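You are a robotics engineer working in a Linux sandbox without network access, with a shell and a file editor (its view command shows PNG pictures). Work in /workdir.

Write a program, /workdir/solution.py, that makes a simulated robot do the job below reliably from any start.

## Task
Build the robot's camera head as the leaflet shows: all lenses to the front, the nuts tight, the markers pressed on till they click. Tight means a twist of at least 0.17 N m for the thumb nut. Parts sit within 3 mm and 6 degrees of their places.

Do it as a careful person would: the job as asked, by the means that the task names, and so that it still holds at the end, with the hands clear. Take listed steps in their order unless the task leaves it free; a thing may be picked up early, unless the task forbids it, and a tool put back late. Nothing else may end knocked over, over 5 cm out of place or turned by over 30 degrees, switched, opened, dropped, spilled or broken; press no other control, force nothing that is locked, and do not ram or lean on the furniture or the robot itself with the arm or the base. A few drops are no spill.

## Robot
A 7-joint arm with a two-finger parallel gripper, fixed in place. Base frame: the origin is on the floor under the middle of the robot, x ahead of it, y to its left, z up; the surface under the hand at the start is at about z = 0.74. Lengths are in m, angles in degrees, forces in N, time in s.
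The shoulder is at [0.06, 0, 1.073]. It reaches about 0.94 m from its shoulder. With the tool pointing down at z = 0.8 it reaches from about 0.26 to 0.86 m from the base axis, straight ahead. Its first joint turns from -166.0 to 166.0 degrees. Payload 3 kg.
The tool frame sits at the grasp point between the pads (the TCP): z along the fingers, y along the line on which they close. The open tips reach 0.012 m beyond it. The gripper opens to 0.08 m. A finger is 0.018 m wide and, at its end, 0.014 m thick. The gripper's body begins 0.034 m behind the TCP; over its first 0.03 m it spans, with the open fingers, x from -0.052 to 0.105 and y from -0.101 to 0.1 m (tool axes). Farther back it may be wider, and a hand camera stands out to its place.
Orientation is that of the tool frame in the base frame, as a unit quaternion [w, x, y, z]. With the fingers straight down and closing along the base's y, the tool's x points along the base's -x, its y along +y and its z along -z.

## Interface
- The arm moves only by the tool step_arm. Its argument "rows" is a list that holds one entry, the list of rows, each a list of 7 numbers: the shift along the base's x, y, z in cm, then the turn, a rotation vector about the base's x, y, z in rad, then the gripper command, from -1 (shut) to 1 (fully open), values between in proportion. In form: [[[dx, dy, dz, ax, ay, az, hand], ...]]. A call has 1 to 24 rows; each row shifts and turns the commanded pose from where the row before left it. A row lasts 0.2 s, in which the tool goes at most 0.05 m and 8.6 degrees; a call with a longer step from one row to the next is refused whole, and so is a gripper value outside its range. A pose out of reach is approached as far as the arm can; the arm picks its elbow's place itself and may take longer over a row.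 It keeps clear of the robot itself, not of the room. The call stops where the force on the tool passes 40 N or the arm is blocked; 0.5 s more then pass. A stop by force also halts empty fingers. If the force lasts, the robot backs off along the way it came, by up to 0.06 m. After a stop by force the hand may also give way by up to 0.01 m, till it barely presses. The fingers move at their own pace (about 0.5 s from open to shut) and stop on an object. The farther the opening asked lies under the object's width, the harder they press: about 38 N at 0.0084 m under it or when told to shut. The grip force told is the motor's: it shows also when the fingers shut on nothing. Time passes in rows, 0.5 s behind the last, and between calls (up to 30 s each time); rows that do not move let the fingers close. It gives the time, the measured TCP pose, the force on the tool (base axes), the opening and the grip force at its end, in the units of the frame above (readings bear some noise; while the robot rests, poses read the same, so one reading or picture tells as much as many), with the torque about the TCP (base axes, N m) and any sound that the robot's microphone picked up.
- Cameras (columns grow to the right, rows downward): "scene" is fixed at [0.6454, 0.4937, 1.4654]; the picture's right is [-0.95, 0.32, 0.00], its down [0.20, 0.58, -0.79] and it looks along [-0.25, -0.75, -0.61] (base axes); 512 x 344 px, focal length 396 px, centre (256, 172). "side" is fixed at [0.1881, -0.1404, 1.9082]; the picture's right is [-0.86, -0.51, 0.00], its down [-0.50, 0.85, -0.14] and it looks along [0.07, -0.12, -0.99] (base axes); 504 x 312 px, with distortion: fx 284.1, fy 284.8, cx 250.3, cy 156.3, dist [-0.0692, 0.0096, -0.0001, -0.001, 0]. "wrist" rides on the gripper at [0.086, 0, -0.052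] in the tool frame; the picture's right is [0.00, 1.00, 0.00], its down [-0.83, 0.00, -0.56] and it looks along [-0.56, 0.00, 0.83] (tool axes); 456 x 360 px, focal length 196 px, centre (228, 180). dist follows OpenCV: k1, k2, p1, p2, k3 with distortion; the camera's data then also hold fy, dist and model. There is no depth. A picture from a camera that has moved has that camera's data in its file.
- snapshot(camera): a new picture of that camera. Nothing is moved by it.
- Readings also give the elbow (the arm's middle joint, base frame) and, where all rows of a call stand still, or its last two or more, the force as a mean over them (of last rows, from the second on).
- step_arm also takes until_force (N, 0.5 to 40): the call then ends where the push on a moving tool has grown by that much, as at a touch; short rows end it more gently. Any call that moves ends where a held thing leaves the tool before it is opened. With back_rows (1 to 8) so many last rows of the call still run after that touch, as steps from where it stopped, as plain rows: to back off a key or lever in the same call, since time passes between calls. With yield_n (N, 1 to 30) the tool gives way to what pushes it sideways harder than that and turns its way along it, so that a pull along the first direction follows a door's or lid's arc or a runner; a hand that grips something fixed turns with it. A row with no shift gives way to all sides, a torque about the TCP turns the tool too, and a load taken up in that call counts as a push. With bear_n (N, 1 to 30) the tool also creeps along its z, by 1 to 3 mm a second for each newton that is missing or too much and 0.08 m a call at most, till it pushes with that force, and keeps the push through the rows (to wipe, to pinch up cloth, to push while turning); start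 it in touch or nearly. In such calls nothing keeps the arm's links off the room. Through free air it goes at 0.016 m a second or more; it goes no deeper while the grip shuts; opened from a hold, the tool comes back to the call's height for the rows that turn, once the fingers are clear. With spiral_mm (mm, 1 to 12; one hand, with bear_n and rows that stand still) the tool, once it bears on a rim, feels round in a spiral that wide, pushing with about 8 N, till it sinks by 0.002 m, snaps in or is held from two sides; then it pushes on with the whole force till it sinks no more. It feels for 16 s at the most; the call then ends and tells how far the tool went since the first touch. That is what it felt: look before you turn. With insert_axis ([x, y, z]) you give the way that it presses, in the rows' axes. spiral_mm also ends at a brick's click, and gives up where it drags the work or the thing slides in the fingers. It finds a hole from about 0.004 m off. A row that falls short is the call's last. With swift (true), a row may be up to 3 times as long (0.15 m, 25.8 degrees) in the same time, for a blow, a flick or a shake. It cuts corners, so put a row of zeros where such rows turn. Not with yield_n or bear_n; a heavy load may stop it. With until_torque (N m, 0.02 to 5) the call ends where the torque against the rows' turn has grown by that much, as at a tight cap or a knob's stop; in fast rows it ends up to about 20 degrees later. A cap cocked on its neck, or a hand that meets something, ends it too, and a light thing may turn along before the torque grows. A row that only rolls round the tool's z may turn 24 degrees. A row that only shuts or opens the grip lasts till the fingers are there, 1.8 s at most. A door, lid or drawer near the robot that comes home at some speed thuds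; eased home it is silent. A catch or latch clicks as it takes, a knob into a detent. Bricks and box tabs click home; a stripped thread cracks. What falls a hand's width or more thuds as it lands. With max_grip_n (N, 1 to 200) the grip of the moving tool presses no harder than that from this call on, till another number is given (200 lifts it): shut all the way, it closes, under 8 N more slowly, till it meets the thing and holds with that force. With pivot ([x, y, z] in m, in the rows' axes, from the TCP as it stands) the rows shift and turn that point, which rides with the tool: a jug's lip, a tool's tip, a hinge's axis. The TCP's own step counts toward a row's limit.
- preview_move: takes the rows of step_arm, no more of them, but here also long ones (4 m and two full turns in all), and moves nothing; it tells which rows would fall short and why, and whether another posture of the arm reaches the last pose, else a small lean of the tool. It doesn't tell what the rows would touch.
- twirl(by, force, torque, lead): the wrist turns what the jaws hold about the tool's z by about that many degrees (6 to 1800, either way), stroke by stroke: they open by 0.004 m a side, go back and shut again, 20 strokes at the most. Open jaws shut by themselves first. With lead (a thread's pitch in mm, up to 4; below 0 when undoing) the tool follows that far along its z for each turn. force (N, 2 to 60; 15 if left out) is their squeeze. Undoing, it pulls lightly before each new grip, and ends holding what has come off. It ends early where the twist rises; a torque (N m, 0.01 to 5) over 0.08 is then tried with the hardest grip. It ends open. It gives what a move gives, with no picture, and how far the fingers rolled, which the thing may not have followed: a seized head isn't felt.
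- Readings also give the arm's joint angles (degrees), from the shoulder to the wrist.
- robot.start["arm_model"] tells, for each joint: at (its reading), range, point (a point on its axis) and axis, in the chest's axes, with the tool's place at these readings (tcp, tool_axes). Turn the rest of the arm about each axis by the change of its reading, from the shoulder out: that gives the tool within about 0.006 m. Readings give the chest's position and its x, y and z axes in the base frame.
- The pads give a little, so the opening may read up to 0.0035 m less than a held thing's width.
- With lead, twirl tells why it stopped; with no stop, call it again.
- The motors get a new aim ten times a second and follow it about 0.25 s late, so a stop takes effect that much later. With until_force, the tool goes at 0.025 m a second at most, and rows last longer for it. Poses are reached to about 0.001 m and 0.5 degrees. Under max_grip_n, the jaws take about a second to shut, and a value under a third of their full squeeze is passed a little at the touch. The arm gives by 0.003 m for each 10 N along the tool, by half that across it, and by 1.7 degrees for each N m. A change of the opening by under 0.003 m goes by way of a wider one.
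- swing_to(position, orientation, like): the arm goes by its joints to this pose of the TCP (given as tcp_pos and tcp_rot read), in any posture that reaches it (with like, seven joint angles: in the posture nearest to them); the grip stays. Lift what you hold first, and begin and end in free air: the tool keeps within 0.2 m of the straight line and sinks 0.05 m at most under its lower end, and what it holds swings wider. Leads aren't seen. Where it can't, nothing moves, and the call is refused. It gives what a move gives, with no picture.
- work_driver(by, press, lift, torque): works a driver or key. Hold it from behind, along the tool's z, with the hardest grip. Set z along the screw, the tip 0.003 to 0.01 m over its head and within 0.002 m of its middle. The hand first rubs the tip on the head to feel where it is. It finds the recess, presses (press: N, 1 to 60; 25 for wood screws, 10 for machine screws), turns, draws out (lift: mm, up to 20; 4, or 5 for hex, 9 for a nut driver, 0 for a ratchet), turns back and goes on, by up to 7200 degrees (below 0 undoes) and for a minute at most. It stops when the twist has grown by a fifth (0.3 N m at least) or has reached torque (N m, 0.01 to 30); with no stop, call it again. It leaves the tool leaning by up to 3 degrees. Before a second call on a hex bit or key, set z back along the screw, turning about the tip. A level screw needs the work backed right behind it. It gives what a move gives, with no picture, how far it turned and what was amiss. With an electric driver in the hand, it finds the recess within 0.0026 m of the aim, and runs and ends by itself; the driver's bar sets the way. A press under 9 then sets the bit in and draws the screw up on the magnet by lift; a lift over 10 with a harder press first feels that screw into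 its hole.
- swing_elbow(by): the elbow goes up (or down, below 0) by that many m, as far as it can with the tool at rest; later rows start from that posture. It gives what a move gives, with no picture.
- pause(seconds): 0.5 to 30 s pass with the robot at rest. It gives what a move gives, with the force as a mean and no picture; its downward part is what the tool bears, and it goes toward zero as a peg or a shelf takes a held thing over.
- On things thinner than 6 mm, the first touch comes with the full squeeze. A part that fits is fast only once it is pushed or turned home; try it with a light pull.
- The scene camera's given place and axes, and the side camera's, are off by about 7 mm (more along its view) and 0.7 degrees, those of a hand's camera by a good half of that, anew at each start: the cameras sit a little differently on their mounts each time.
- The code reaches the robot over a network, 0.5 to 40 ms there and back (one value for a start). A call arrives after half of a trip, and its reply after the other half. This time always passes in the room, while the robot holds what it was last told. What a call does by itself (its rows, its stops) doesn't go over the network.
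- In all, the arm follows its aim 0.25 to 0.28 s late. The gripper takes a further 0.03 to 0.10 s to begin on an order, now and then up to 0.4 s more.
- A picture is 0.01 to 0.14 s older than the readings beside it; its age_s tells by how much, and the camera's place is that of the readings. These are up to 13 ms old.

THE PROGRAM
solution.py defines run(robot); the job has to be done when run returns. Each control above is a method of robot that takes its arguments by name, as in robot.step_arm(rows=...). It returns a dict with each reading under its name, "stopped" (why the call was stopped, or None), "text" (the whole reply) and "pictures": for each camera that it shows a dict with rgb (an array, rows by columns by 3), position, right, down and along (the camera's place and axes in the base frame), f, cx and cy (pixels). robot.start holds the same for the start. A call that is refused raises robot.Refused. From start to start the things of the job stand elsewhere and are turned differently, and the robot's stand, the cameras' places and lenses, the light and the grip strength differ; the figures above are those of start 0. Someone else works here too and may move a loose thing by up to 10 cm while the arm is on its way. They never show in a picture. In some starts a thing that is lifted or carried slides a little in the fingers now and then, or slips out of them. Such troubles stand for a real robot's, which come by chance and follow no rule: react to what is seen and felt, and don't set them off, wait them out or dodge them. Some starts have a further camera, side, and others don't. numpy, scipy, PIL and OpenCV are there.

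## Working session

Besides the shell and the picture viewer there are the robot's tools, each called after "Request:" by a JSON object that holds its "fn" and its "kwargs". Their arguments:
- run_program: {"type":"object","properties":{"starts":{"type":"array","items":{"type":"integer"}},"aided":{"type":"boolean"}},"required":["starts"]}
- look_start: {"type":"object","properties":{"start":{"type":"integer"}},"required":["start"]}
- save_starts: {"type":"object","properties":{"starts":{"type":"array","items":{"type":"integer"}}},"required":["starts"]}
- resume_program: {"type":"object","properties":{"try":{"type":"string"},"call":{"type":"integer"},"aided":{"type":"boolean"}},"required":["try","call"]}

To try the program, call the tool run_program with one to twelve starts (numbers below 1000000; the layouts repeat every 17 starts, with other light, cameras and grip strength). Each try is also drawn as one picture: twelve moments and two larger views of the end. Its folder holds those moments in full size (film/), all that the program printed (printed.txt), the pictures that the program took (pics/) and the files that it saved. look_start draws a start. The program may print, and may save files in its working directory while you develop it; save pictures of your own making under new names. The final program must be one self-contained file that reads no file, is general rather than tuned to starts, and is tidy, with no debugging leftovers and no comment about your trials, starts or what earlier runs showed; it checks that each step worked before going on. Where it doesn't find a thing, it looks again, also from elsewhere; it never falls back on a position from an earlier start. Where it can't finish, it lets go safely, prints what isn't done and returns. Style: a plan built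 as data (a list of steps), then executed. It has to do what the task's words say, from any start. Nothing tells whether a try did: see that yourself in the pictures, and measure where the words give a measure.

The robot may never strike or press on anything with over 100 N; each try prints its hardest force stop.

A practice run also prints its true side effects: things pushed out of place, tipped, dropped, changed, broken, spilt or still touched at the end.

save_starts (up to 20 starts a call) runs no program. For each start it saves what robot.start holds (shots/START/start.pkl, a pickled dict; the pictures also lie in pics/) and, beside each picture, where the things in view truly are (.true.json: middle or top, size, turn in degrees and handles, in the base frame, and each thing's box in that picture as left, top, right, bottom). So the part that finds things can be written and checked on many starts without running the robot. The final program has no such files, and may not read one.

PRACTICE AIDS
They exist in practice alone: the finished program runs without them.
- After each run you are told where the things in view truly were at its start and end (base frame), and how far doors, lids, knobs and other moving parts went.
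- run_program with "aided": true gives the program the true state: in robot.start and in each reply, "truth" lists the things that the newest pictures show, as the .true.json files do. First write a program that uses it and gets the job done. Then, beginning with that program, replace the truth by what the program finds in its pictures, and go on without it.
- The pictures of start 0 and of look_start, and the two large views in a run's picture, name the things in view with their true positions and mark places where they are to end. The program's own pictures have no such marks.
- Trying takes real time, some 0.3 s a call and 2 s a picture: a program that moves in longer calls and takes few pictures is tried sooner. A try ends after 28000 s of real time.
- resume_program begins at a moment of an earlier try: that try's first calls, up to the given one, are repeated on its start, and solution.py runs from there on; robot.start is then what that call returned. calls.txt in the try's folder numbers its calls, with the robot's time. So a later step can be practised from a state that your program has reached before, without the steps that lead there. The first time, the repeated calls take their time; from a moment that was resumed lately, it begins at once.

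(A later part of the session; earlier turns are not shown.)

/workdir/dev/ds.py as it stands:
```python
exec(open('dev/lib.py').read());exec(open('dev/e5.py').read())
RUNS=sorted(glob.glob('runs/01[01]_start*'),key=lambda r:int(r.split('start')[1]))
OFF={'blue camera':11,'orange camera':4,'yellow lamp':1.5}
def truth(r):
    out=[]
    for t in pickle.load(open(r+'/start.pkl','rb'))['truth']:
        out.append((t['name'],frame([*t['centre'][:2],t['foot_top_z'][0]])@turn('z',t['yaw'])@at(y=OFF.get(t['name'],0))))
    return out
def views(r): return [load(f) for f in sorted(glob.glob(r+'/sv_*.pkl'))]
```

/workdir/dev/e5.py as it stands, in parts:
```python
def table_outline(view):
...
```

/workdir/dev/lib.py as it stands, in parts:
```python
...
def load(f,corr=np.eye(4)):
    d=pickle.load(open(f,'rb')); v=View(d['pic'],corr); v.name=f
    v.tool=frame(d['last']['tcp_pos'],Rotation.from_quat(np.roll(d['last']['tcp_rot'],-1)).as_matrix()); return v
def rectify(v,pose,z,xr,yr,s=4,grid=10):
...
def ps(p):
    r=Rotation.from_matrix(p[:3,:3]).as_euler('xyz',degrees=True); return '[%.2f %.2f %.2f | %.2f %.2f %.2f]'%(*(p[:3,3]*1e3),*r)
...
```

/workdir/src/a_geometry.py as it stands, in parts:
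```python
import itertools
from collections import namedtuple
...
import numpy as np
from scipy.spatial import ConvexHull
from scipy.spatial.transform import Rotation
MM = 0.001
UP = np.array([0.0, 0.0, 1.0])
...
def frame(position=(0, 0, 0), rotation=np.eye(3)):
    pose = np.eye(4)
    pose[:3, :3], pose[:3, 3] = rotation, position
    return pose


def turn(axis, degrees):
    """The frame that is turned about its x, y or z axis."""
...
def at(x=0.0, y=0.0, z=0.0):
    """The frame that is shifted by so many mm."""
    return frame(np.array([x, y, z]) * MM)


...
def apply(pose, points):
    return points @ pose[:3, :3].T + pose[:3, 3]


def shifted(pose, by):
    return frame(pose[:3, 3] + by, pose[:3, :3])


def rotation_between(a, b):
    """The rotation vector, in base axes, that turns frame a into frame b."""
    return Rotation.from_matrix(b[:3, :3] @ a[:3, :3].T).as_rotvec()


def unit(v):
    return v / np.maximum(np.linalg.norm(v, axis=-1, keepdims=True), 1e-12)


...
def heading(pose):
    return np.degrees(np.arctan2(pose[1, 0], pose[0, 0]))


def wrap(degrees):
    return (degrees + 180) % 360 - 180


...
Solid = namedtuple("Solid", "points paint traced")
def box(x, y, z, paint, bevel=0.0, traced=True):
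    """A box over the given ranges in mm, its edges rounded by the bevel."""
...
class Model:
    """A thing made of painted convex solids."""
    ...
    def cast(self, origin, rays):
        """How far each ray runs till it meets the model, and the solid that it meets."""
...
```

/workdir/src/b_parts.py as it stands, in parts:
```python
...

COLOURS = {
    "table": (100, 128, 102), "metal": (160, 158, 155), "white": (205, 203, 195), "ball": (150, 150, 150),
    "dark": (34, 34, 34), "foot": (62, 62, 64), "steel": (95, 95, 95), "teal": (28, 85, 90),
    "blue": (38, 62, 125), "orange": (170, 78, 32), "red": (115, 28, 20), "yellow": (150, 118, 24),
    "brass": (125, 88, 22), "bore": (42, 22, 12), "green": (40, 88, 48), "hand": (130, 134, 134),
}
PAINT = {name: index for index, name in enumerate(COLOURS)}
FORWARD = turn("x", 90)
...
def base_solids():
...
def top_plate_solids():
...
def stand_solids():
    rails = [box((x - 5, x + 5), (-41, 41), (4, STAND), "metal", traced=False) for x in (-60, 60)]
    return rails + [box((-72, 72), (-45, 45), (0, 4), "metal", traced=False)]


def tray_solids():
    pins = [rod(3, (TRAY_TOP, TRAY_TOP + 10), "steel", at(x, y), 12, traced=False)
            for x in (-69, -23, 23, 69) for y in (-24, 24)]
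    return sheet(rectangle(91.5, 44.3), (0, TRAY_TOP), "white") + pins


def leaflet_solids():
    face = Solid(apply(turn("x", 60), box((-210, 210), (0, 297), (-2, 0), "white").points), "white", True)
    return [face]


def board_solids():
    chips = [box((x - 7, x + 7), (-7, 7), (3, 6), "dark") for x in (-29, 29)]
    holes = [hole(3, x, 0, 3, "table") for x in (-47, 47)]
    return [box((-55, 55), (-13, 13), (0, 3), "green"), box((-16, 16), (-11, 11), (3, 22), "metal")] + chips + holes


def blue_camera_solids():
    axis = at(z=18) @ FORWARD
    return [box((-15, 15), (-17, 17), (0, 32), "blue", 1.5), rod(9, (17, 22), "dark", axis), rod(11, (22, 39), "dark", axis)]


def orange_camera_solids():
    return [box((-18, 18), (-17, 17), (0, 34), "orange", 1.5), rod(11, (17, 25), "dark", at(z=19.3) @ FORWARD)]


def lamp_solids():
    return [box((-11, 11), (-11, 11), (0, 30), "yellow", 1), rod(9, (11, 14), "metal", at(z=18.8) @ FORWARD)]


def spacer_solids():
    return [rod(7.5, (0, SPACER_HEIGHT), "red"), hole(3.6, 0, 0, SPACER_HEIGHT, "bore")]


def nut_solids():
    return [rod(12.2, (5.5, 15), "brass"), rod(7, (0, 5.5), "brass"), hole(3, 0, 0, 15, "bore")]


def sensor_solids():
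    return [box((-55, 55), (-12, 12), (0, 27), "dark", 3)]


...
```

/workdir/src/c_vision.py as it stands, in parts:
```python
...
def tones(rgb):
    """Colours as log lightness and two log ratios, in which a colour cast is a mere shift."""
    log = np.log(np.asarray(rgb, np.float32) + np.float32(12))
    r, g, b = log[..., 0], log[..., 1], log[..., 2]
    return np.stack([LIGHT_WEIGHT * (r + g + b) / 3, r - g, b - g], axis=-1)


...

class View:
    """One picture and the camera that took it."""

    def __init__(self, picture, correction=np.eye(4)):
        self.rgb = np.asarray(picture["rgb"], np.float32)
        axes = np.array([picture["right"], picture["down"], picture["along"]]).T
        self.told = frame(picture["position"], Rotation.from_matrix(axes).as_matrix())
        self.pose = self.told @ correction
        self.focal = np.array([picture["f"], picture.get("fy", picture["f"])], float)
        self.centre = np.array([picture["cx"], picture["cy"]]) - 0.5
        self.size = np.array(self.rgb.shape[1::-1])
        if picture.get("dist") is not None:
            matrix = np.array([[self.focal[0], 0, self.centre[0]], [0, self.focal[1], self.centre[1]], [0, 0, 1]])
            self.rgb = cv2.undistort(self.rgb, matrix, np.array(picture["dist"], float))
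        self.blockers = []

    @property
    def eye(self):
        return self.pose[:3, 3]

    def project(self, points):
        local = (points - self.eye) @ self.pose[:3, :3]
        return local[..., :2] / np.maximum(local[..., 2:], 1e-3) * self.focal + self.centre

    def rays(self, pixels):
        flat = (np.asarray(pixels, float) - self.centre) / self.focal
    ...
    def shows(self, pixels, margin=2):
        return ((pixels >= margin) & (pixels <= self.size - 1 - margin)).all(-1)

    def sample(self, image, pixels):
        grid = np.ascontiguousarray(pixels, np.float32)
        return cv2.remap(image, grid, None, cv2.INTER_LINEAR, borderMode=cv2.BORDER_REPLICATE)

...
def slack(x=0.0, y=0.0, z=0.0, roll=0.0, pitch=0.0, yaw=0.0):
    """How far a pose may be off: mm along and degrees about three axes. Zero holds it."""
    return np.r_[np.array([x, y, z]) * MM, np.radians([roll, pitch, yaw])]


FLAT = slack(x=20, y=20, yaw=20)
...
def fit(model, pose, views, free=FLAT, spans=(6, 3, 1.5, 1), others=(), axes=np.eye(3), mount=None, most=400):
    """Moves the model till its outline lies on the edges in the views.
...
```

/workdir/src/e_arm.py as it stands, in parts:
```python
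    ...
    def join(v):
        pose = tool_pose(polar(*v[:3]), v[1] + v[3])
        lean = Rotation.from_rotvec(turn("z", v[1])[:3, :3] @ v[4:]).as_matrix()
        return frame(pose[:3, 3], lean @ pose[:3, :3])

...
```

View /workdir/v/a.png

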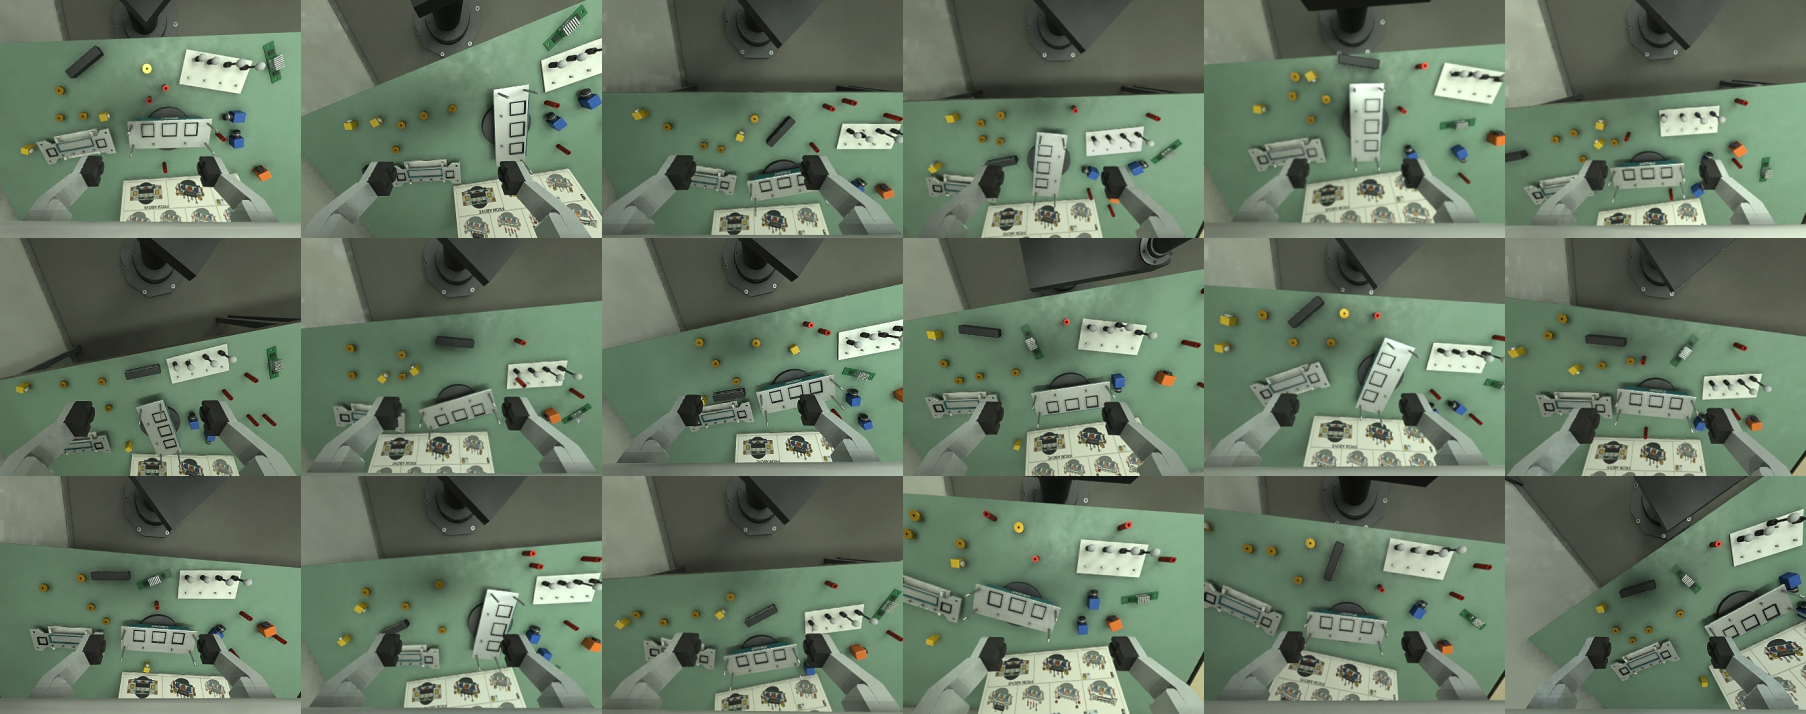

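```bash
cd /workdir && python - <<'EOF'
s=open('src/b_parts.py').read()
a=s.index('COLOURS = {'); b=s.index('PAINT = ')
s=s[:a]+'''COLOURS = {
    "table": (108, 128, 111), "metal": (175, 175, 172), "white": (220, 220, 212), "ball": (165, 165, 165),
    "dark": (42, 42, 42), "foot": (64, 64, 65), "steel": (92, 93, 90), "teal": (42, 84, 90),
    "blue": (56, 85, 150), "orange": (205, 110, 56), "red": (115, 42, 30), "yellow": (165, 136, 44),
    "brass": (148, 112, 38), "bore": (48, 20, 12), "green": (58, 102, 70), "hand": (140, 142, 142),
}
'''+s[b:]
open('src/b_parts.py','w').write(s)

s=open('src/c_vision.py').read()
a=s.index('class View:'); b=s.index('    @property\n    def eye')
s=s[:a]+'''# Paints that are told apart only by their shading form one family: (paints, dimmest, brightest, glare).
FAMILIES = {
    "table": (["table"], 0.55, 1.35, 35), "light": (["metal", "white", "ball", "steel"], 0.95, 1.2, 40),
    "dark": (["dark", "foot"], 0.2, 1.2, 0), "teal": (["teal"], 0.4, 1.2, 45), "blue": (["blue"], 0.3, 1.2, 60),
    "orange": (["orange"], 0.55, 1.2, 50), "red": (["red", "bore"], 0.45, 1.8, 25),
    "gold": (["yellow", "brass"], 0.35, 1.8, 50), "green": (["green"], 0.5, 1.2, 12),
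}
FAMILY = np.array([max((k for k, family in enumerate(FAMILIES.values()) if name in family[0]), default=1)
                   for name in COLOURS])
GRADES = 48


def family_chart():
    """For each colour of a coarse cube, how likely it is to belong to each family."""
    values = 255 * ((np.arange(GRADES) + 0.5) / GRADES) ** 2
    cube = tones(np.stack(np.meshgrid(values, values, values, indexing="ij"), -1).reshape(-1, 3))
    distances = []
    for paints, dimmest, brightest, glare in FAMILIES.values():
        samples = [np.minimum(shade * np.array(COLOURS[paint]) + shine, 255) for paint in paints
                   for shade in np.geomspace(dimmest, brightest, 16) for shine in np.linspace(0, glare, 4)]
        distances.append(cKDTree(tones(samples)).query(cube)[0])
    likelihood = (1 + (np.array(distances).T / 0.09) ** 2) ** -3.0
    return (255 * likelihood / likelihood.sum(1, keepdims=True)).astype(np.uint8).reshape(GRADES, GRADES, GRADES, -1)


FAMILY_CHART = family_chart()


class View:
    """One picture and the camera that took it."""

    def __init__(self, picture, blockers=()):
        self.raw = np.asarray(picture["rgb"], np.float32)
        axes = np.array([picture["right"], picture["down"], picture["along"]]).T
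        self.told = frame(picture["position"], Rotation.from_matrix(axes).as_matrix())
        self.focal = np.array([picture["f"], picture.get("fy", picture["f"])], float)
        self.centre = np.array([picture["cx"], picture["cy"]]) - 0.5
        self.size = np.array(self.raw.shape[1::-1])
        if picture.get("dist") is not None:
            matrix = np.array([[self.focal[0], 0, self.centre[0]], [0, self.focal[1], self.centre[1]], [0, 0, 1]])
            self.raw = cv2.undistort(self.raw, matrix, np.array(picture["dist"], float))
        self.pose, self.rgb, self.blockers = self.told, self.raw, list(blockers)

    def balanced(self, gain, correction):
        """Takes out the camera's colour cast and the error of its mount."""
        self.pose = self.told @ correction
        self.rgb = np.minimum(self.raw * gain.astype(np.float32), np.float32(255 * gain.min()))
        return self

    @functools.cached_property
    def families(self):
        grade = (GRADES * np.sqrt(np.minimum(cv2.GaussianBlur(self.rgb, (3, 3), 0.5), 254) / 255)).astype(int)
        return FAMILY_CHART[grade[..., 0], grade[..., 1], grade[..., 2]]

    @functools.cached_property
    def unblocked(self):
        """The pixels that the hand, or what it holds, does not cover."""
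        mask = np.ones(self.raw.shape[:2], np.uint8)
        for model, pose in self.blockers:
            for solid in model.solids:
                cv2.fillConvexPoly(mask, cv2.convexHull(self.project(apply(pose, solid.points)).astype(np.int32)), 0)
        return cv2.erode(mask, np.ones((9, 9), np.uint8))

'''+s[b:]
open('src/c_vision.py','w').write(s)
s=open('src/a_geometry.py').read()
s=s.replace('import itertools','import functools\nimport itertools').replace('import ConvexHull','import ConvexHull, cKDTree')
open('src/a_geometry.py','w').write(s)
s=open('src/b_parts.py').read()
s+='''

@functools.cache
def hand_in_view(opening):
    """The fingers and the palm's edge as the hand's camera sees them, in tool axes."""
    half = opening / 2
    sections = [(9, 0, 14, 12), (9, 0, 17, -6), (10.5, 4, 26, -28), (10.5, 4, 26, -36)]
    fingers = [Solid(np.array([(k * x, s * (half + y), z) for x, *ys, z in sections for k in (-1, 1) for y in ys]) * MM,
                     "hand", False) for s in (-1, 1)]
    return Model(fingers + [box((-21, 21), (-100, 100), (-50, -35), "hand", traced=False)])
'''
open('src/b_parts.py','w').write(s)
s=open('dev/lib.py').read()
s=s.replace("v=View(d['pic'],corr); v.name=f\n","v=View(d['pic']); v.pose=v.told@corr; v.name=f\n").replace(".as_matrix()); return v",".as_matrix()); v.blockers=[(hand_in_view(round(d['last']['gripper_width']*1000)),v.tool)]; return v")
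open('dev/lib.py','w').write(s)
EOF
cat > dev/t5.py <<'EOF'
exec(open('dev/ds.py').read())
data=pickle.load(open('dev/colours.pkl','rb'))
print(list(FAMILIES))
for k,c in data.items():
    if len(c)<20: continue
    g=(GRADES*np.sqrt(np.minimum(c*[1.08,1,1.09],254)/255)).astype(int); print('%7s'%k,np.round(FAMILY_CHART[g[:,0],g[:,1],g[:,2]].mean(0)/2.55).astype(int))
cols=np.array([(0,90,0),(255,255,255),(0,0,0),(0,255,255),(0,0,255),(255,128,0),(255,0,60),(255,255,0),(0,255,0)])
ims=[]
for r,k in ((RUNS[0],7),(RUNS[8],8),(RUNS[13],6),(RUNS[3],7)):
    v=views(r)[k]; c=v.raw[:240].reshape(-1,3); t=tones(c); g=-t[:,1]-t[:,2]; med=np.median(c[g>np.percentile(g,60)],0)
    v.balanced(np.array(COLOURS['table'])/med,np.eye(4))
    ims.append(np.vstack([v.rgb*(.6+.4*v.unblocked[...,None]),v.families/255@cols]).clip(0,255).astype('u1')[...,::-1])
cv2.imwrite('v/a.png',np.hstack(ims))
EOF
time python dev/t5.py
```

```text
['table', 'light', 'dark', 'teal', 'blue', 'orange', 'red', 'gold', 'green']
  table [85  9  3  1  0  0  0  1  0]
  metal [ 2 96  1  0  0  0  0  0  0]
   dark [ 7 15 72  1  1  0  1  0  1]
   foot [ 4 19 73  1  0  0  0  0  0]
  steel [30 53 16  1  0  0  0  0  0]
   teal [18 19  4 56  1  0  0  0  2]
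   blue [ 0  0  0  3 96  0  0  0  0]
 orange [ 1  0  0  0  0 93  2  3  0]
  green [23  0  0  1  0  0  0  0 74]
    red [ 2  1  1  0  0  1 92  1  0]
   bore [ 9  3  2  0  1  8 61 15  0]
 yellow [ 1  0  0  0  0  0  0 98  0]
  brass [ 3  1  0  0  0  1  0 95  0]
real	0m1.039s
user	0m1.013s
sys	0m0.134s
```

View /workdir/v/a.png

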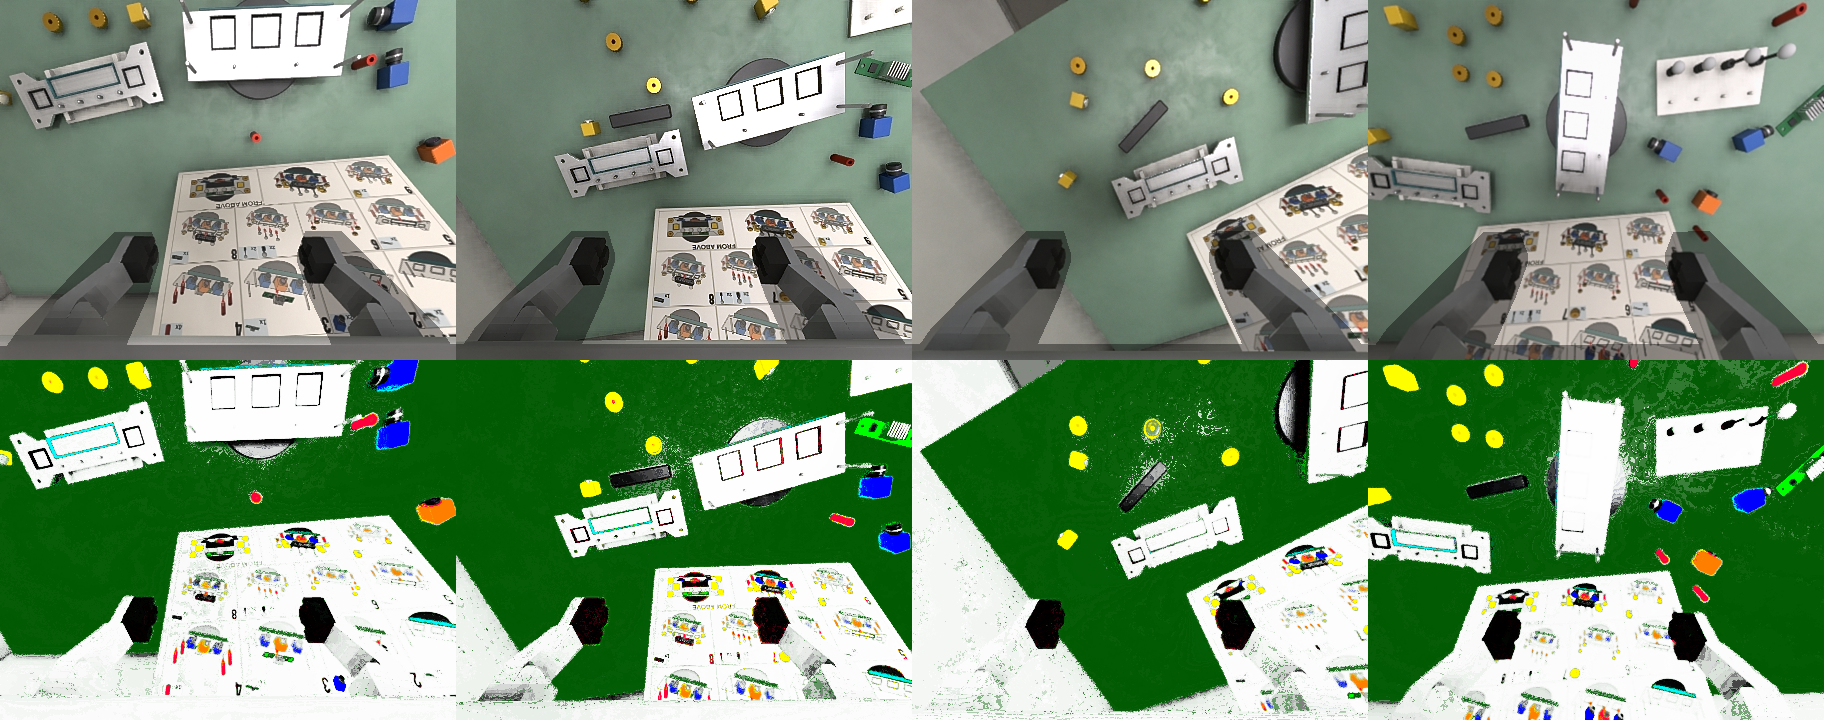

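```bash
cd /workdir && cat > src/d_search.py <<'EOF'


# ---------------------------------------------------------------- searching the table

class Evidence:
    """The colour families that the views agree on, in a grid of cells at some heights over a floor."""

    def __init__(self, views, middle, half, floor, cell, heights):
        self.floor, self.cell, self.heights = floor, cell, tuple(heights)
        steps = np.arange(-half, half, cell)
        grid = np.stack(np.meshgrid(middle[0] + steps, middle[1] + steps), -1)
        self.width, self.places = len(steps), grid.reshape(-1, 2)
        self.shares = np.zeros((len(heights), len(FAMILIES), len(self.places)), np.float32)
        for level, height in enumerate(heights):
            points = np.dstack([grid, np.full(grid.shape[:2], floor + height)])
            total, weights = 0, 1e-3
            for view in views:
                pixels, sight = view.project(points), view.eye - points
                steepness = sight[..., 2] ** 2 / (sight ** 2).sum(-1)
                weight = (view.shows(pixels) * view.sample(view.unblocked, pixels) * steepness ** 2).astype(np.float32)
                total, weights = total + weight[..., None] * view.sample(view.families, pixels), weights + weight
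            self.shares[level] = (total / weights[..., None] / 255).reshape(-1, len(FAMILIES)).T


@functools.cache
def template(model, cell, heights):
    """Points in and round a model that look the same from all sides: (family, weight, levels, places) groups."""
    random = np.random.default_rng(0)
    low, high = model.corners.min(0), model.corners.max(0)
    levels = random.choice([k for k, z in enumerate(heights) if z <= high[2] + cell / 2], 2500)
    points = np.c_[random.uniform(low[:2] - 2.5 * cell, high[:2] + 2.5 * cell, (len(levels), 2)), np.array(heights)[levels]]
    votes = np.zeros((len(points), len(FAMILIES)))
    for lean, yaw in [(0, 0)] * 2 + [(25, yaw) for yaw in range(0, 360, 45)]:
        eye = model.middle + 0.6 * (turn("z", yaw) @ turn("y", lean))[:3, 2]
        reach, solid = model.cast(eye, unit(points + random.normal(0, cell / 4, points.shape) - eye))
        votes[np.arange(len(points)), np.where(np.isfinite(reach), FAMILY[model.paints[solid]], 0)] += 0.1
    groups = []
    for family in range(len(FAMILIES)):
        chosen = np.flatnonzero(votes[:, family] > 0.75)
        if len(chosen) >= 5:
            groups.append((family, np.sqrt(len(chosen)), levels[chosen[:60]], points[chosen[:60], :2]))
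    return groups


def search(model, evidence, turns, count, allowed=True):
    """The upright poses at which the model best matches the evidence, as (score, pose), the best first."""
    ring, *body = template(model, evidence.cell, evidence.heights)
    family, _, levels, places = max(body, key=lambda group: group[1])
    anchor = np.linalg.norm(places - places.mean(0), axis=1).argmin()
    cells = np.flatnonzero((evidence.shares[levels[anchor], family] > 0.35) & allowed)
    if model.radius > 20 * evidence.cell:
        cells = cells[(cells + cells // evidence.width) % 2 == 0]
    scores = np.zeros((len(turns), len(cells)))

    def agreement(group, yaw):
        shifts = np.round((group[3] - places[anchor]) @ turn("z", yaw)[:2, :2].T / evidence.cell).astype(int)
        offsets = (group[2] * len(FAMILIES) + group[0]) * len(evidence.places) + shifts @ [1, evidence.width]
        return evidence.shares.take(offsets[:, None] + cells, mode="clip").mean(0)

    for row, yaw in enumerate(turns):
        inside = sum(group[1] * np.log(0.1 + 0.9 * agreement(group, yaw)) for group in body) / sum(g[1] for g in body)
        scores[row] = np.exp(inside) * agreement(ring, yaw)
    found = []
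    while len(found) < count and scores.size and scores.max() > 0.15:
        row, column = np.unravel_index(scores.argmax(), scores.shape)
        spot = evidence.places[cells[column]]
        pose = frame([*spot, evidence.floor]) @ turn("z", turns[row]) @ frame([*-places[anchor], 0])
        found.append((scores[row, column], pose))
        near = np.linalg.norm(evidence.places[cells] - spot, axis=1) < min(model.radius, 40 * MM)
        scores[np.ix_(np.abs(wrap(np.array(turns) - turns[row])) < 50, near)] = 0
    return found


def nearest_views(views, model, pose, count):
    """The views that show most of the model."""
    points = apply(pose, model.edges[::max(1, len(model.edges) // 40), :3])

    def worth(view):
        pixels = view.project(points)
        seen = view.shows(pixels) * view.sample(view.unblocked, pixels[None])[0]
        return seen.mean() ** 2 / np.linalg.norm(view.eye - points.mean(0)) ** 2

    ranked = sorted(((worth(view), k) for k, view in enumerate(views)), reverse=True)
    return [views[k] for value, k in ranked[:count] if value > 0.15 * ranked[0][0]]


def likeness(model, pose, views, others=()):
    """How well the pixels that the model would cover show its colours, and how much of the views that explains."""
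    agree, gain, count = 0.0, 0.0, 1e-9
    for view in views:
        corners = view.project(apply(pose, model.corners))
        low, high = np.maximum(corners.min(0), 0).astype(int), np.minimum(corners.max(0) + 1, view.size).astype(int)
        if (high <= low).any():
            continue
        stride = max(1, int(np.sqrt(np.prod(high - low) / 2500)))
        pixels = np.stack(np.meshgrid(*(np.arange(a, b, stride) for a, b in zip(low, high))), -1).reshape(-1, 2)
        pixels = pixels[view.unblocked[pixels[:, 1], pixels[:, 0]] > 0]
        _, paint, owner = view.cast([(model, pose), *others], pixels)
        pixels, paint = pixels[owner == 0], paint[owner == 0]
        shares = view.families[pixels[:, 1], pixels[:, 0]] / 255
        shares[:, 1:3] += 0.4 * shares[:, 2:0:-1]
        own = shares[np.arange(len(paint)), FAMILY[paint]]
        agree, count = agree + stride ** 2 * own.sum(), count + stride ** 2 * len(own)
        gain += stride ** 2 * (own - shares[:, 0] - 0.3 * (1 - own)).sum()
    return agree / count, gain
EOF
cat > dev/t6.py <<'EOF'
exec(open('dev/ds.py').read())
def moved(solids,p): return [s._replace(points=apply(p,s.points)) for s in solids]
M={'head base':base_solids(),'top plate':moved(top_plate_solids(),at(z=20))+stand_solids(),'tray':tray_solids(),'blue camera':blue_camera_solids(),'orange camera':orange_camera_solids(),'circuit board':board_solids(),'spacer':spacer_solids(),'depth sensor':sensor_solids(),'yellow lamp':lamp_solids(),'thumb nut':nut_solids()}
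M={k:Model(f) for k,f in M.items()}; LF=Model(leaflet_solids(),8*MM)
SYM={'spacer':0,'thumb nut':0,'depth sensor':180,'circuit board':180,'tray':180}
N={'blue camera':2,'spacer':4,'thumb nut':4,'yellow lamp':2}
def prep(r):
    V=views(r); hull=table_outline(View(pickle.load(open(r+'/start.pkl','rb'))['scene']))
    c=np.vstack([v.raw[:220:4,::4].reshape(-1,3) for v in V]); t=tones(c); g=-t[:,1]-t[:,2]; med=np.median(c[g>np.percentile(g,60)],0)
    for v in V: v.balanced(np.array(COLOURS['table'])/med,np.eye(4))
    return V,hull
if __name__=='__main__':
 for r in [RUNS[int(a)] for a in sys.argv[1:]]:
    V,hull=prep(r); T=truth(r); t0=time.time()
    mid=(hull[:,0].max(0)+hull[:,0].min(0))/2
    E=Evidence(V,mid,.7,.74,4*MM,np.arange(7)*8*MM-1*MM); print(r,'ev %.1f'%(time.time()-t0))
    for n,m in M.items():
        t0=time.time(); sym=SYM.get(n,360); turns=[0] if not sym else list(range(0,sym,6 if m.radius>.05 else 15))
        F=search(m,E,turns,N.get(n,1)*(4 if sym else 1)+3); t1=time.time(); out=[]
        for s,p in F:
            W=nearest_views(V,m,p,3); f=fit(m,p,W,FLAT if sym else slack(20,20),spans=(3,1.5),most=120); a,g=likeness(m,f.pose,W)
            d=[(np.linalg.norm((f.pose-q)[:2,3])*1e3,wrap(heading(f.pose)-heading(q))) for nn,q in T if nn==n]; d=min(d) if d else (0,0)
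            out.append('%.2f/%.2f/%.2f/%d(%d,%d)'%(s,f.support,a,g,d[0],d[1] if sym else 0))
        print('  %-13s %.1f %.1f'%(n,t1-t0,time.time()-t1),' '.join(out))
    E=Evidence(V,mid,.9,.74,12*MM,np.arange(7)*40*MM); F=search(LF,E,list(range(0,360,5)),2); print('  leaflet',[(round(s,2),ps(p)) for s,p in F])
EOF
time python dev/t6.py 1 8
```

```text
runs/011_start1 ev 1.0
  head base     0.5 0.3 0.69/0.80/0.89/18178(4,0) 0.62/0.40/0.83/16243(4,-179) 0.51/0.25/0.62/5210(40,-179) 0.51/0.37/0.73/13180(42,0) 0.50/0.38/0.69/7947(33,0) 0.42/0.07/0.49/-1126(266,83) 0.42/0.21/0.69/11942(41,-179)
  top plate     0.4 0.3 0.56/0.64/0.87/14436(4,0) 0.55/0.42/0.83/13264(5,-179) 0.48/0.08/0.68/6362(573,15) 0.48/0.06/0.59/2741(521,-163) 0.47/0.21/0.64/5420(53,0) 0.46/0.17/0.64/5530(44,179) 0.45/0.09/0.60/2711(527,11)
  tray          0.1 0.2 0.76/0.81/0.93/10480(0,0) 0.60/0.39/0.69/3936(0,0) 0.59/0.46/0.83/9290(0,0) 0.54/0.47/0.86/10457(0,0) 0.53/0.47/0.80/7862(0,0) 0.52/0.11/0.48/-1655(0,0) 0.50/0.27/0.63/2801(0,0)
  blue camera   0.0 0.1 0.61/0.77/0.83/1222(4,0) 0.59/0.65/0.83/1569(3,1) 0.37/0.23/0.59/373(5,40) 0.33/0.36/0.62/363(3,-89) 0.33/0.24/0.60/551(4,52) 0.32/0.36/0.67/678(4,-88) 0.32/0.26/0.60/328(2,106) 0.32/0.53/0.67/594(3,178) 0.32/0.48/0.70/812(3,178) 0.30/0.22/0.61/509(1,121) 0.21/0.04/0.20/-1601(26,50)
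  orange camera 0.0 0.1 0.63/0.73/0.82/1447(2,-2) 0.49/0.57/0.73/1159(2,-176) 0.47/0.55/0.65/970(2,-94) 0.47/0.57/0.73/1190(3,88) 0.45/0.31/0.68/967(3,142)
  circuit board 0.5 0.1 0.41/0.59/0.42/-664(3,0) 0.21/0.20/0.38/-34(427,60) 0.21/0.11/0.23/-1830(7,-51) 0.20/0.13/0.39/14(115,-119) 0.20/0.11/0.42/382(138,-115) 0.20/0.10/0.33/-829(675,-91) 0.19/0.09/0.38/-228(110,38)
  spacer        0.0 0.0 0.63/0.77/0.83/393(4,0) 0.60/0.55/0.79/271(3,0) 0.57/0.62/0.79/323(4,0) 0.50/0.62/0.73/250(3,0) 0.23/0.12/0.15/-466(19,0)
  depth sensor  0.1 0.1 0.73/0.66/0.92/2292(4,-179) 0.55/0.31/0.61/338(44,179) 0.50/0.17/0.64/588(22,16) 0.49/0.18/0.65/591(23,17) 0.47/0.34/0.62/457(35,-179) 0.39/0.16/0.36/-1398(65,12) 0.38/0.08/0.30/-1584(43,73)
  yellow lamp   0.0 0.1 0.67/0.69/0.91/621(3,-3) 0.67/0.33/0.73/292(226,-32) 0.67/0.38/0.73/358(140,-80) 0.66/0.40/0.71/250(229,32) 0.66/0.43/0.72/340(141,6) 0.66/0.36/0.75/418(68,-40) 0.65/0.38/0.73/369(106,-153) 0.65/0.42/0.71/386(67,30) 0.65/0.79/0.91/690(4,-1) 0.64/0.40/0.77/318(228,-81) 0.64/0.34/0.70/373(66,80)
  thumb nut     0.0 0.0 0.80/0.69/0.91/461(3,0) 0.79/0.72/0.92/377(3,0) 0.78/0.69/0.90/457(92,0) 0.76/0.77/0.91/512(4,0) 0.64/0.50/0.91/486(76,0) 0.63/0.47/0.89/413(153,0) 0.46/0.66/0.90/499(4,0)
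  leaflet [(np.float64(0.41), '[687.13 19.56 740.00 | 0.00 0.00 -115.00]'), (np.float64(0.41), '[675.79 -49.94 740.00 | 0.00 0.00 -95.00]')]
runs/010_start8 ev 0.9
  head base     0.5 0.3 0.66/0.66/0.86/24468(1,0) 0.60/0.22/0.79/20830(2,-176) 0.51/0.35/0.69/12294(35,0) 0.46/0.16/0.71/14198(44,-177) 0.45/0.11/0.58/3840(209,1) 0.42/0.13/0.59/4994(202,-173) 0.41/0.15/0.51/1114(259,0)
  top plate     0.3 0.3 0.55/0.44/0.78/10576(2,179) 0.52/0.54/0.80/11039(3,0) 0.51/0.09/0.63/5233(569,-4) 0.48/0.07/0.57/2665(528,176) 0.47/0.09/0.62/4593(575,176) 0.45/0.08/0.61/4641(514,4) 0.41/0.06/0.56/1408(610,-2)
  tray          0.1 0.2 0.78/0.74/0.93/16569(0,0) 0.60/0.39/0.71/5804(0,0) 0.56/0.46/0.80/8313(0,0) 0.55/0.41/0.77/7196(0,0) 0.53/0.07/0.52/-1597(0,0) 0.51/0.11/0.46/-3275(0,0) 0.51/0.49/0.80/8466(0,0)
  blue camera   0.0 0.1 0.61/0.64/0.81/1184(2,0) 0.53/0.64/0.78/863(2,0) 0.34/0.41/0.61/422(2,87) 0.33/0.26/0.55/263(12,-39) 0.32/0.46/0.66/601(2,178) 0.32/0.28/0.55/199(3,96) 0.31/0.35/0.54/200(0,-87) 0.31/0.34/0.61/414(3,-103) 0.30/0.48/0.62/436(2,-178) 0.23/0.10/0.36/-698(21,-66) 0.19/0.10/0.23/-926(34,41)
  orange camera 0.0 0.1 0.50/0.56/0.75/954(2,95) 0.48/0.52/0.68/806(3,-178) 0.47/0.64/0.78/1022(2,-7) 0.47/0.57/0.74/917(2,-90) 0.43/0.41/0.76/906(2,32) 0.25/0.12/0.19/-1223(36,88) 0.21/0.08/0.27/-860(31,-48)
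  circuit board 0.5 0.1 0.48/0.69/0.55/146(2,-179) 0.21/0.12/0.38/-101(610,120) 0.20/0.12/0.23/-1866(8,-131) 0.20/0.13/0.33/-796(613,160) 0.20/0.09/0.39/133(140,113) 0.20/0.10/0.26/-1820(2,124) 0.19/0.07/0.23/-1777(92,149)
  spacer        0.0 0.0 0.66/0.59/0.78/233(3,0) 0.65/0.62/0.76/240(1,0) 0.60/0.63/0.78/288(2,0) 0.59/0.61/0.72/209(2,0)
  depth sensor  0.0 0.1 0.65/0.73/0.88/2399(3,179) 0.39/0.28/0.56/458(46,175) 0.36/0.42/0.63/743(34,-178) 0.34/0.17/0.62/669(251,-175) 0.33/0.28/0.63/812(256,-177) 0.33/0.50/0.46/-30(212,-174) 0.32/0.28/0.61/755(277,-177)
  yellow lamp   0.0 0.1 0.69/0.61/0.86/577(2,-4) 0.66/0.38/0.72/252(205,-168) 0.66/0.44/0.76/318(117,13) 0.65/0.51/0.81/531(2,101) 0.65/0.43/0.75/294(116,-71) 0.65/0.35/0.62/180(206,-87) 0.65/0.39/0.68/250(118,94) 0.65/0.56/0.82/533(4,-88) 0.64/0.48/0.82/520(2,25) 0.64/0.56/0.84/583(3,-20) 0.64/0.37/0.69/216(117,141)
  thumb nut     0.0 0.0 0.84/0.69/0.90/460(79,0) 0.82/0.73/0.93/393(2,0) 0.82/0.75/0.91/511(2,0) 0.76/0.57/0.91/463(110,0) 0.74/0.78/0.89/432(2,0) 0.67/0.53/0.93/460(143,0) 0.48/0.51/0.77/315(115,0)
  leaflet [(np.float64(0.47), '[614.57 337.84 740.00 | 0.00 0.00 145.00]'), (np.float64(0.47), '[530.57 421.84 740.00 | 0.00 0.00 145.00]')]
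real	0m9.227s
user	0m12.307s
sys	0m0.263s
```

```bash
cd /workdir && cat > src/e_arm.py <<'EOF'


# ---------------------------------------------------------------- the arm

DOWN = np.diag([-1.0, 1.0, -1.0, 1.0])
SHOULDER = np.array([0.06, 0.0, 1.073])
MAST = np.array([-0.165, 0.175])
UPPER_ARM, FOREARM, ELBOW_OFFSET, WRIST_OFFSET, HAND_LENGTH = 316.0, 384.0, 82.5, 88.0, 207.0
JOINTS = [("z", at()), ("y", at()), ("z", at(ELBOW_OFFSET, 0, UPPER_ARM)), ("y", at(-ELBOW_OFFSET, 0, FOREARM)),
          ("z", at()), ("y", at(-WRIST_OFFSET)), ("z", at(z=HAND_LENGTH))]
LOWEST, HIGHEST = np.array([[-155, -92, -155, 34, -150, -20, -198], [155, 92, 155, 166, 150, 165, 108]])
FULL_OPENING = 80.0


def azimuth(point):
    return np.degrees(np.arctan2(point[1] - SHOULDER[1], point[0] - SHOULDER[0]))


def radius(point):
    return np.hypot(*(point[:2] - SHOULDER[:2]))


def polar(r, degrees, z):
    return np.r_[SHOULDER[:2] + r * turn("z", degrees)[:2, 0], z]


def tool_pose(position, yaw, lean=0.0):
    """Fingers down; the camera looks along the yaw, and a lean tips the fingers that way."""
    return shifted(turn("z", yaw) @ DOWN @ turn("y", -lean), position)


def links(joints):
    """The frames before each joint and, last, that of the tool."""
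    frames = [frame(SHOULDER)]
    for (axis, link), angle in zip(JOINTS, joints):
        frames.append(frames[-1] @ turn(axis, angle) @ link)
    return frames


def upright_posture(pose):
    """The joint angles that reach the pose with the elbow straight above the arm."""
    upper, fore = np.hypot(UPPER_ARM, ELBOW_OFFSET) * MM, np.hypot(FOREARM, ELBOW_OFFSET) * MM
    bend_upper, bend_fore = np.arctan2(ELBOW_OFFSET, UPPER_ARM), np.arctan2(ELBOW_OFFSET, FOREARM)
    z = pose[:3, 2]
    flange = pose[:3, 3] - HAND_LENGTH * MM * z - SHOULDER
    forearm = flange * [1, 1, 0]
    for _ in range(8):
        offset = unit(forearm - z * (forearm @ z))
        wrist = flange - WRIST_OFFSET * MM * offset
        d = np.clip(np.linalg.norm(wrist), 0.1, upper + fore - 1e-5)
        out = unit(wrist * [1, 1, 0])
        j2 = np.arctan2(wrist @ out, wrist[2]) - np.arccos((upper ** 2 + d * d - fore ** 2) / (2 * upper * d)) - bend_upper
        j4 = np.pi - np.arccos((upper ** 2 + fore ** 2 - d * d) / (2 * upper * fore)) + bend_upper + bend_fore
        forearm = np.sin(j2 + j4) * out + np.cos(j2 + j4) * UP
    across, hinge = np.array([-out[1], out[0], 0]), np.cross(offset, z)
    j5 = np.arctan2(np.cross(across, hinge) @ forearm, across @ hinge)
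    j6 = np.arctan2(forearm @ offset, forearm @ z)
    j7 = np.arctan2(offset @ pose[:3, 1], -offset @ pose[:3, 0])
    joints = np.degrees([np.arctan2(out[1], out[0]), j2, 0, j4, j5, j6, j7])
    joints[6] = wrap(joints[6] + 45) - 45
    return joints


def swung_posture(pose, joints, by):
    """The posture for the same pose with the first joint turned by so many degrees."""
    joints = joints + [by, 0, -by, 0, 0, 0, 0]
    for _ in range(6):
        frames = links(joints)
        miss = np.r_[pose[:3, 3] - frames[-1][:3, 3], rotation_between(frames[-1], pose)]
        axes = np.array([f[:3, "xyz".index(axis)] for f, (axis, _) in zip(frames, JOINTS)])
        slope = np.c_[np.cross(axes, frames[-1][:3, 3] - np.array(frames)[:-1, :3, 3]), axes][1:]
        joints[1:] += np.degrees(np.linalg.solve(slope @ slope.T + 1e-5 * np.eye(6), slope @ miss))
    return joints


def clear_of_mast(joints):
    frames = links(joints)
    elbow, wrist, hand, tool = (frames[k][:3, 3] for k in (3, 4, 6, 7))
    bulge = wrist + 0.075 * frames[5][:3, 1]
    spine = np.vstack([np.linspace(a, b, 6) for a, b in itertools.pairwise([SHOULDER, elbow, bulge, hand, tool])])
    return np.linalg.norm(spine[:, :2] - MAST, axis=1).min() > 0.11


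def posture(pose):
    """Joint angles that reach the pose with room to spare, or None."""
    joints = upright_posture(pose)
    for _ in range(12):
        if clear_of_mast(joints):
            exact = np.linalg.norm(links(joints)[-1][:3, 3] - pose[:3, 3]) < 2 * MM
            return joints if exact and ((LOWEST < joints) & (joints < HIGHEST)).all() else None
        joints = swung_posture(pose, joints, -10)
    return None


def blend(a, b, share):
    """The pose on the straight way from a to b."""
    rotation = Rotation.from_rotvec(share * rotation_between(a, b)).as_matrix() @ a[:3, :3]
    return frame(a[:3, 3] + share * (b[:3, 3] - a[:3, 3]), rotation)


def straight(a, b, step=30 * MM):
    count = max(np.linalg.norm(b[:3, 3] - a[:3, 3]) / step, np.linalg.norm(rotation_between(a, b)) / 0.1, 1)
    count = int(np.ceil(count))
    return [blend(a, b, (k + 1) / count) for k in range(count)]


def apart(a, b):
    """The distance in mm and the angle in degrees between two poses."""
    return np.linalg.norm(a[:3, 3] - b[:3, 3]) / MM, np.degrees(np.linalg.norm(rotation_between(a, b)))


class Arm:
    """Moves the tool and keeps its latest readings."""

    def __init__(self, robot):
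        self.robot, self.reply = robot, robot.start
        self.aim, self.opening = self.pose, FULL_OPENING

    @property
    def pose(self):
        return frame(self.reply["tcp_pos"], Rotation.from_quat(np.roll(self.reply["tcp_rot"], -1)).as_matrix())

    @property
    def joints(self):
        return np.array(self.reply["joint angles"], float)

    @property
    def width(self):
        return self.reply["gripper_width"] / MM

    def call(self, control, **arguments):
        """Runs one of the robot's controls, after which the arm aims at where it stands."""
        self.reply = getattr(self.robot, control)(**arguments)
        self.aim = self.pose
        return self.reply

    def follow(self, poses, **options):
        """Goes through the poses, one a row. Tells whether it got through without a stop."""
        hand = float(np.clip(2 * self.opening / FULL_OPENING - 1, -1, 1))
        for first in range(0, len(poses), 24):
            part = poses[first:first + 24]
            rows = [[*(100 * (b[:3, 3] - a[:3, 3])).tolist(), *rotation_between(a, b).tolist(), hand]
                    for a, b in itertools.pairwise([self.aim, *part])]
            if self.call("step_arm", rows=[rows], **options)["stopped"]:
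                return False
            if apart(self.pose, part[-1])[0] < 3:
                self.aim = part[-1]
        return True

    def move(self, pose, step=30 * MM, **options):
        return self.follow(straight(self.aim, pose, step), **options)

    def settle(self, pose, within=0.3):
        """Corrects the pose by its readings till it is off sideways by less than so many mm."""
        for _ in range(5):
            distance, angle = apart(self.pose, pose)
            if np.linalg.norm((self.pose - pose)[:2, 3]) < within * MM and distance < 1.5 and angle < 1.5 * within:
                break
            self.aim = self.pose
            self.move(pose)

    def swing(self, pose, joints):
        """Goes to the pose by the joints. Tells whether it got there."""
        orientation = np.roll(Rotation.from_matrix(pose[:3, :3]).as_quat(), 1)
        try:
            self.call("swing_to", position=pose[:3, 3].tolist(), orientation=orientation.tolist(), like=joints.tolist())
        except self.robot.Refused:
            return False
        return apart(self.pose, pose)[0] < 10

    def grip(self, opening, **options):
        self.opening = opening
        self.follow([self.aim], **options)
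EOF
cat > dev/t7.py <<'EOF'
exec(open('dev/lib.py').read())
print(ps(links([122.0, 36.7, 3.0, 88.0, -2.2, 55.4, 1.3])[-1]), ps(links([117.6, 12.5, 3.9, 126.9, 32.8, 48.2, -119.5])[-1]),ps(tool_pose([-0.264,0.427,.92],127.2+90,25)))
for c in ([-0.339,0.582],[-0.264,0.427],[-0.293,0.292]):
  for dy,lean in ((0,0),(90,0),(90,25),(130,25),(130,35),(160,30),(-30,-30)):
    a=azimuth(np.array(c)); t=time.time(); out=[posture(tool_pose(np.r_[c,z],a+dy,lean)) for z in (.77,.88)]; print(c,dy,lean,[None if o is None else np.round(o).astype(int).tolist() for o in out],'%.4f'%(time.time()-t))
for lean in (-30,-15,0,10,20,30,45):
  for z in (.76,.86):
    ok=[r for r in np.arange(.1,1,.005) if posture(tool_pose(polar(r,0,z),0,lean)) is not None]; print(lean,z,'%.3f..%.3f'%(ok[0],ok[-1]),end=' | ')
  print()
EOF
python dev/t7.py
```

```text
[-338.77 581.94 919.59 | -179.98 -0.04 -55.64] [-263.91 426.71 919.93 | -179.98 24.79 37.13] [-264.00 427.00 920.00 | 180.00 25.00 37.20]
[-0.339, 0.582] 0 0 [[114, 52, 12, 86, -14, 43, 8], [114, 41, 12, 89, -10, 52, 6]] 0.0081
[-0.339, 0.582] 90 0 [[114, 52, 12, 86, -14, 43, -82], [114, 41, 12, 89, -10, 52, -84]] 0.0031
[-0.339, 0.582] 90 25 [[120, 54, 0, 82, 33, 51, -117], [119, 42, 0, 86, 30, 58, -112]] 0.0013
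[-0.339, 0.582] 130 25 [[110, 65, 17, 62, 3, 73, -136], [120, 53, 0, 64, 18, 82, -140]] 0.0024
[-0.339, 0.582] 130 35 [[118, 76, 0, 40, 23, 91, -142], [118, 63, 0, 47, 23, 96, -140]] 0.0009
[-0.339, 0.582] 160 30 [None, None] 0.0036
[-0.339, 0.582] -30 -30 [None, None] 0.0033
[-0.264, 0.427] 0 0 [[97, 35, 26, 126, -35, 26, 24], [67, 30, 60, 128, -40, 43, 27]] 0.0095
[-0.264, 0.427] 90 0 [[97, 35, 26, 126, -35, 26, -66], [67, 30, 60, 128, -40, 43, -63]] 0.0099
[-0.264, 0.427] 90 25 [[103, 34, 19, 125, 30, 30, -124], [92, 20, 30, 128, 24, 40, -115]] 0.0059
[-0.264, 0.427] 130 25 [[113, 36, 10, 114, 15, 49, -147], [102, 24, 21, 116, 11, 59, -141]] 0.0039
[-0.264, 0.427] 130 35 [[110, 41, 11, 107, 19, 61, -150], [110, 28, 11, 109, 19, 71, -147]] 0.0033
[-0.264, 0.427] 160 30 [[115, 41, 11, 104, 2, 64, -164], [104, 31, 22, 105, -2, 74, -160]] 0.0039
[-0.264, 0.427] -30 -30 [[113, 41, 11, 106, 7, 61, 21], [103, 30, 22, 107, 3, 72, 26]] 0.0039
[-0.293, 0.292] 0 0 [None, None] 0.0186
[-0.293, 0.292] 90 0 [None, None] 0.0222
[-0.293, 0.292] 90 25 [None, None] 0.0222
[-0.293, 0.292] 130 25 [[66, 63, 63, 127, -51, 56, -104], [55, 69, 83, 129, -52, 74, -98]] 0.0155
[-0.293, 0.292] 130 35 [[83, 46, 47, 125, -14, 52, -130], [62, 49, 72, 126, -23, 66, -117]] 0.0139
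[-0.293, 0.292] 160 30 [[78, 59, 60, 119, -44, 69, -133], [67, 56, 76, 121, -40, 81, -131]] 0.0137
[-0.293, 0.292] -30 -30 [[86, 46, 48, 123, -25, 57, 43], [66, 52, 74, 123, -34, 74, 54]] 0.0124
-30 0.76 0.215..0.685 | -30 0.86 0.235..0.690 | 
-15 0.76 0.275..0.740 | -15 0.86 0.290..0.745 | 
0 0.76 0.345..0.795 | 0 0.86 0.350..0.805 | 
10 0.76 0.495..0.825 | 10 0.86 0.380..0.840 | 
20 0.76 0.635..0.855 | 20 0.86 0.525..0.865 | 
30 0.76 0.750..0.875 | 30 0.86 0.695..0.890 | 
45 0.76 0.865..0.885 | 45 0.86 0.855..0.910 | 
```

```bash
cd /workdir && python - <<'EOF'
s=open('src/e_arm.py').read()
s=s.replace("""np.cos(j2 + j4) * UP
    across""","""np.cos(j2 + j4) * UP
        offset_next = forearm - z * (forearm @ z)
    across""") if 0 else s
s=s.replace("""    forearm = flange * [1, 1, 0]
    for _ in range(8):
        offset = unit(forearm - z * (forearm @ z))
""","""    forearm = out = unit(flange * [1, 1, 0])
    for _ in range(8):
        offset = forearm - z * (forearm @ z)
        offset = unit(offset if offset @ out > 0.1 else out - z * (out @ z))
""")
s=s.replace("[[-155, -92, -155, 34, -150, -20, -198], [155, 92, 155, 166, 150, 165, 108]]","[[-155, -92, -155, 34, -70, -5, -198], [155, 92, 155, 166, 70, 165, 108]]")
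s=s.replace("exact = np.linalg.norm(links(joints)[-1][:3, 3] - pose[:3, 3]) < 2 * MM","exact = max(apart(links(joints)[-1], pose)) < 2")
open('src/e_arm.py','w').write(s)
EOF
python dev/t7.py | tail -7; python - <<'EOF'
exec(open('/workdir/dev/lib.py').read())
for r in (.25,.28,.3,.32,.35): print(r,np.round(upright_posture(tool_pose(polar(r,0,.76),0,0))),np.round(upright_posture(tool_pose(polar(r,0,.86),0,0))),np.round(upright_posture(tool_pose(polar(r,0,.76),0,-20))))
EOF
```

```text
-30 0.76 0.215..0.685 | -30 0.86 0.235..0.690 | 
-15 0.76 0.275..0.740 | -15 0.86 0.290..0.745 | 
0 0.76 0.325..0.795 | 0 0.86 0.350..0.805 | 
10 0.76 0.450..0.825 | 10 0.86 0.380..0.840 | 
20 0.76 0.590..0.855 | 20 0.86 0.460..0.865 | 
30 0.76 0.715..0.875 | 30 0.86 0.645..0.890 | 
45 0.76 0.845..0.885 | 45 0.86 0.830..0.910 | 
0.25 [  0.  14.   0. 177.   0. -11.   0.] [  0. -24.   0. 183.   0.  21.   0.] [  0.  12.   0. 167.   0.  22.   0.]
0.28 [  0.  14.   0. 173.   0.  -7.   0.] [  0. -18.   0. 178.   0.  20.   0.] [  0.  14.   0. 162.   0.  25.   0.]
0.3 [  0.  15.   0. 170.   0.  -5.   0.] [  0. -14.   0. 174.   0.  20.   0.] [  0.  15.   0. 158.   0.  27.   0.]
0.32 [  0.  16.   0. 167.   0.  -2.   0.] [  0. -11.   0. 171.   0.  20.   0.] [  0.  17.   0. 155.   0.  29.   0.]
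0.35 [  0.  17.   0. 162.   0.   1.   0.] [  0.  -6.   0. 165.   0.  21.   0.] [  0.  19.   0. 150.   0.  31.   0.]
```

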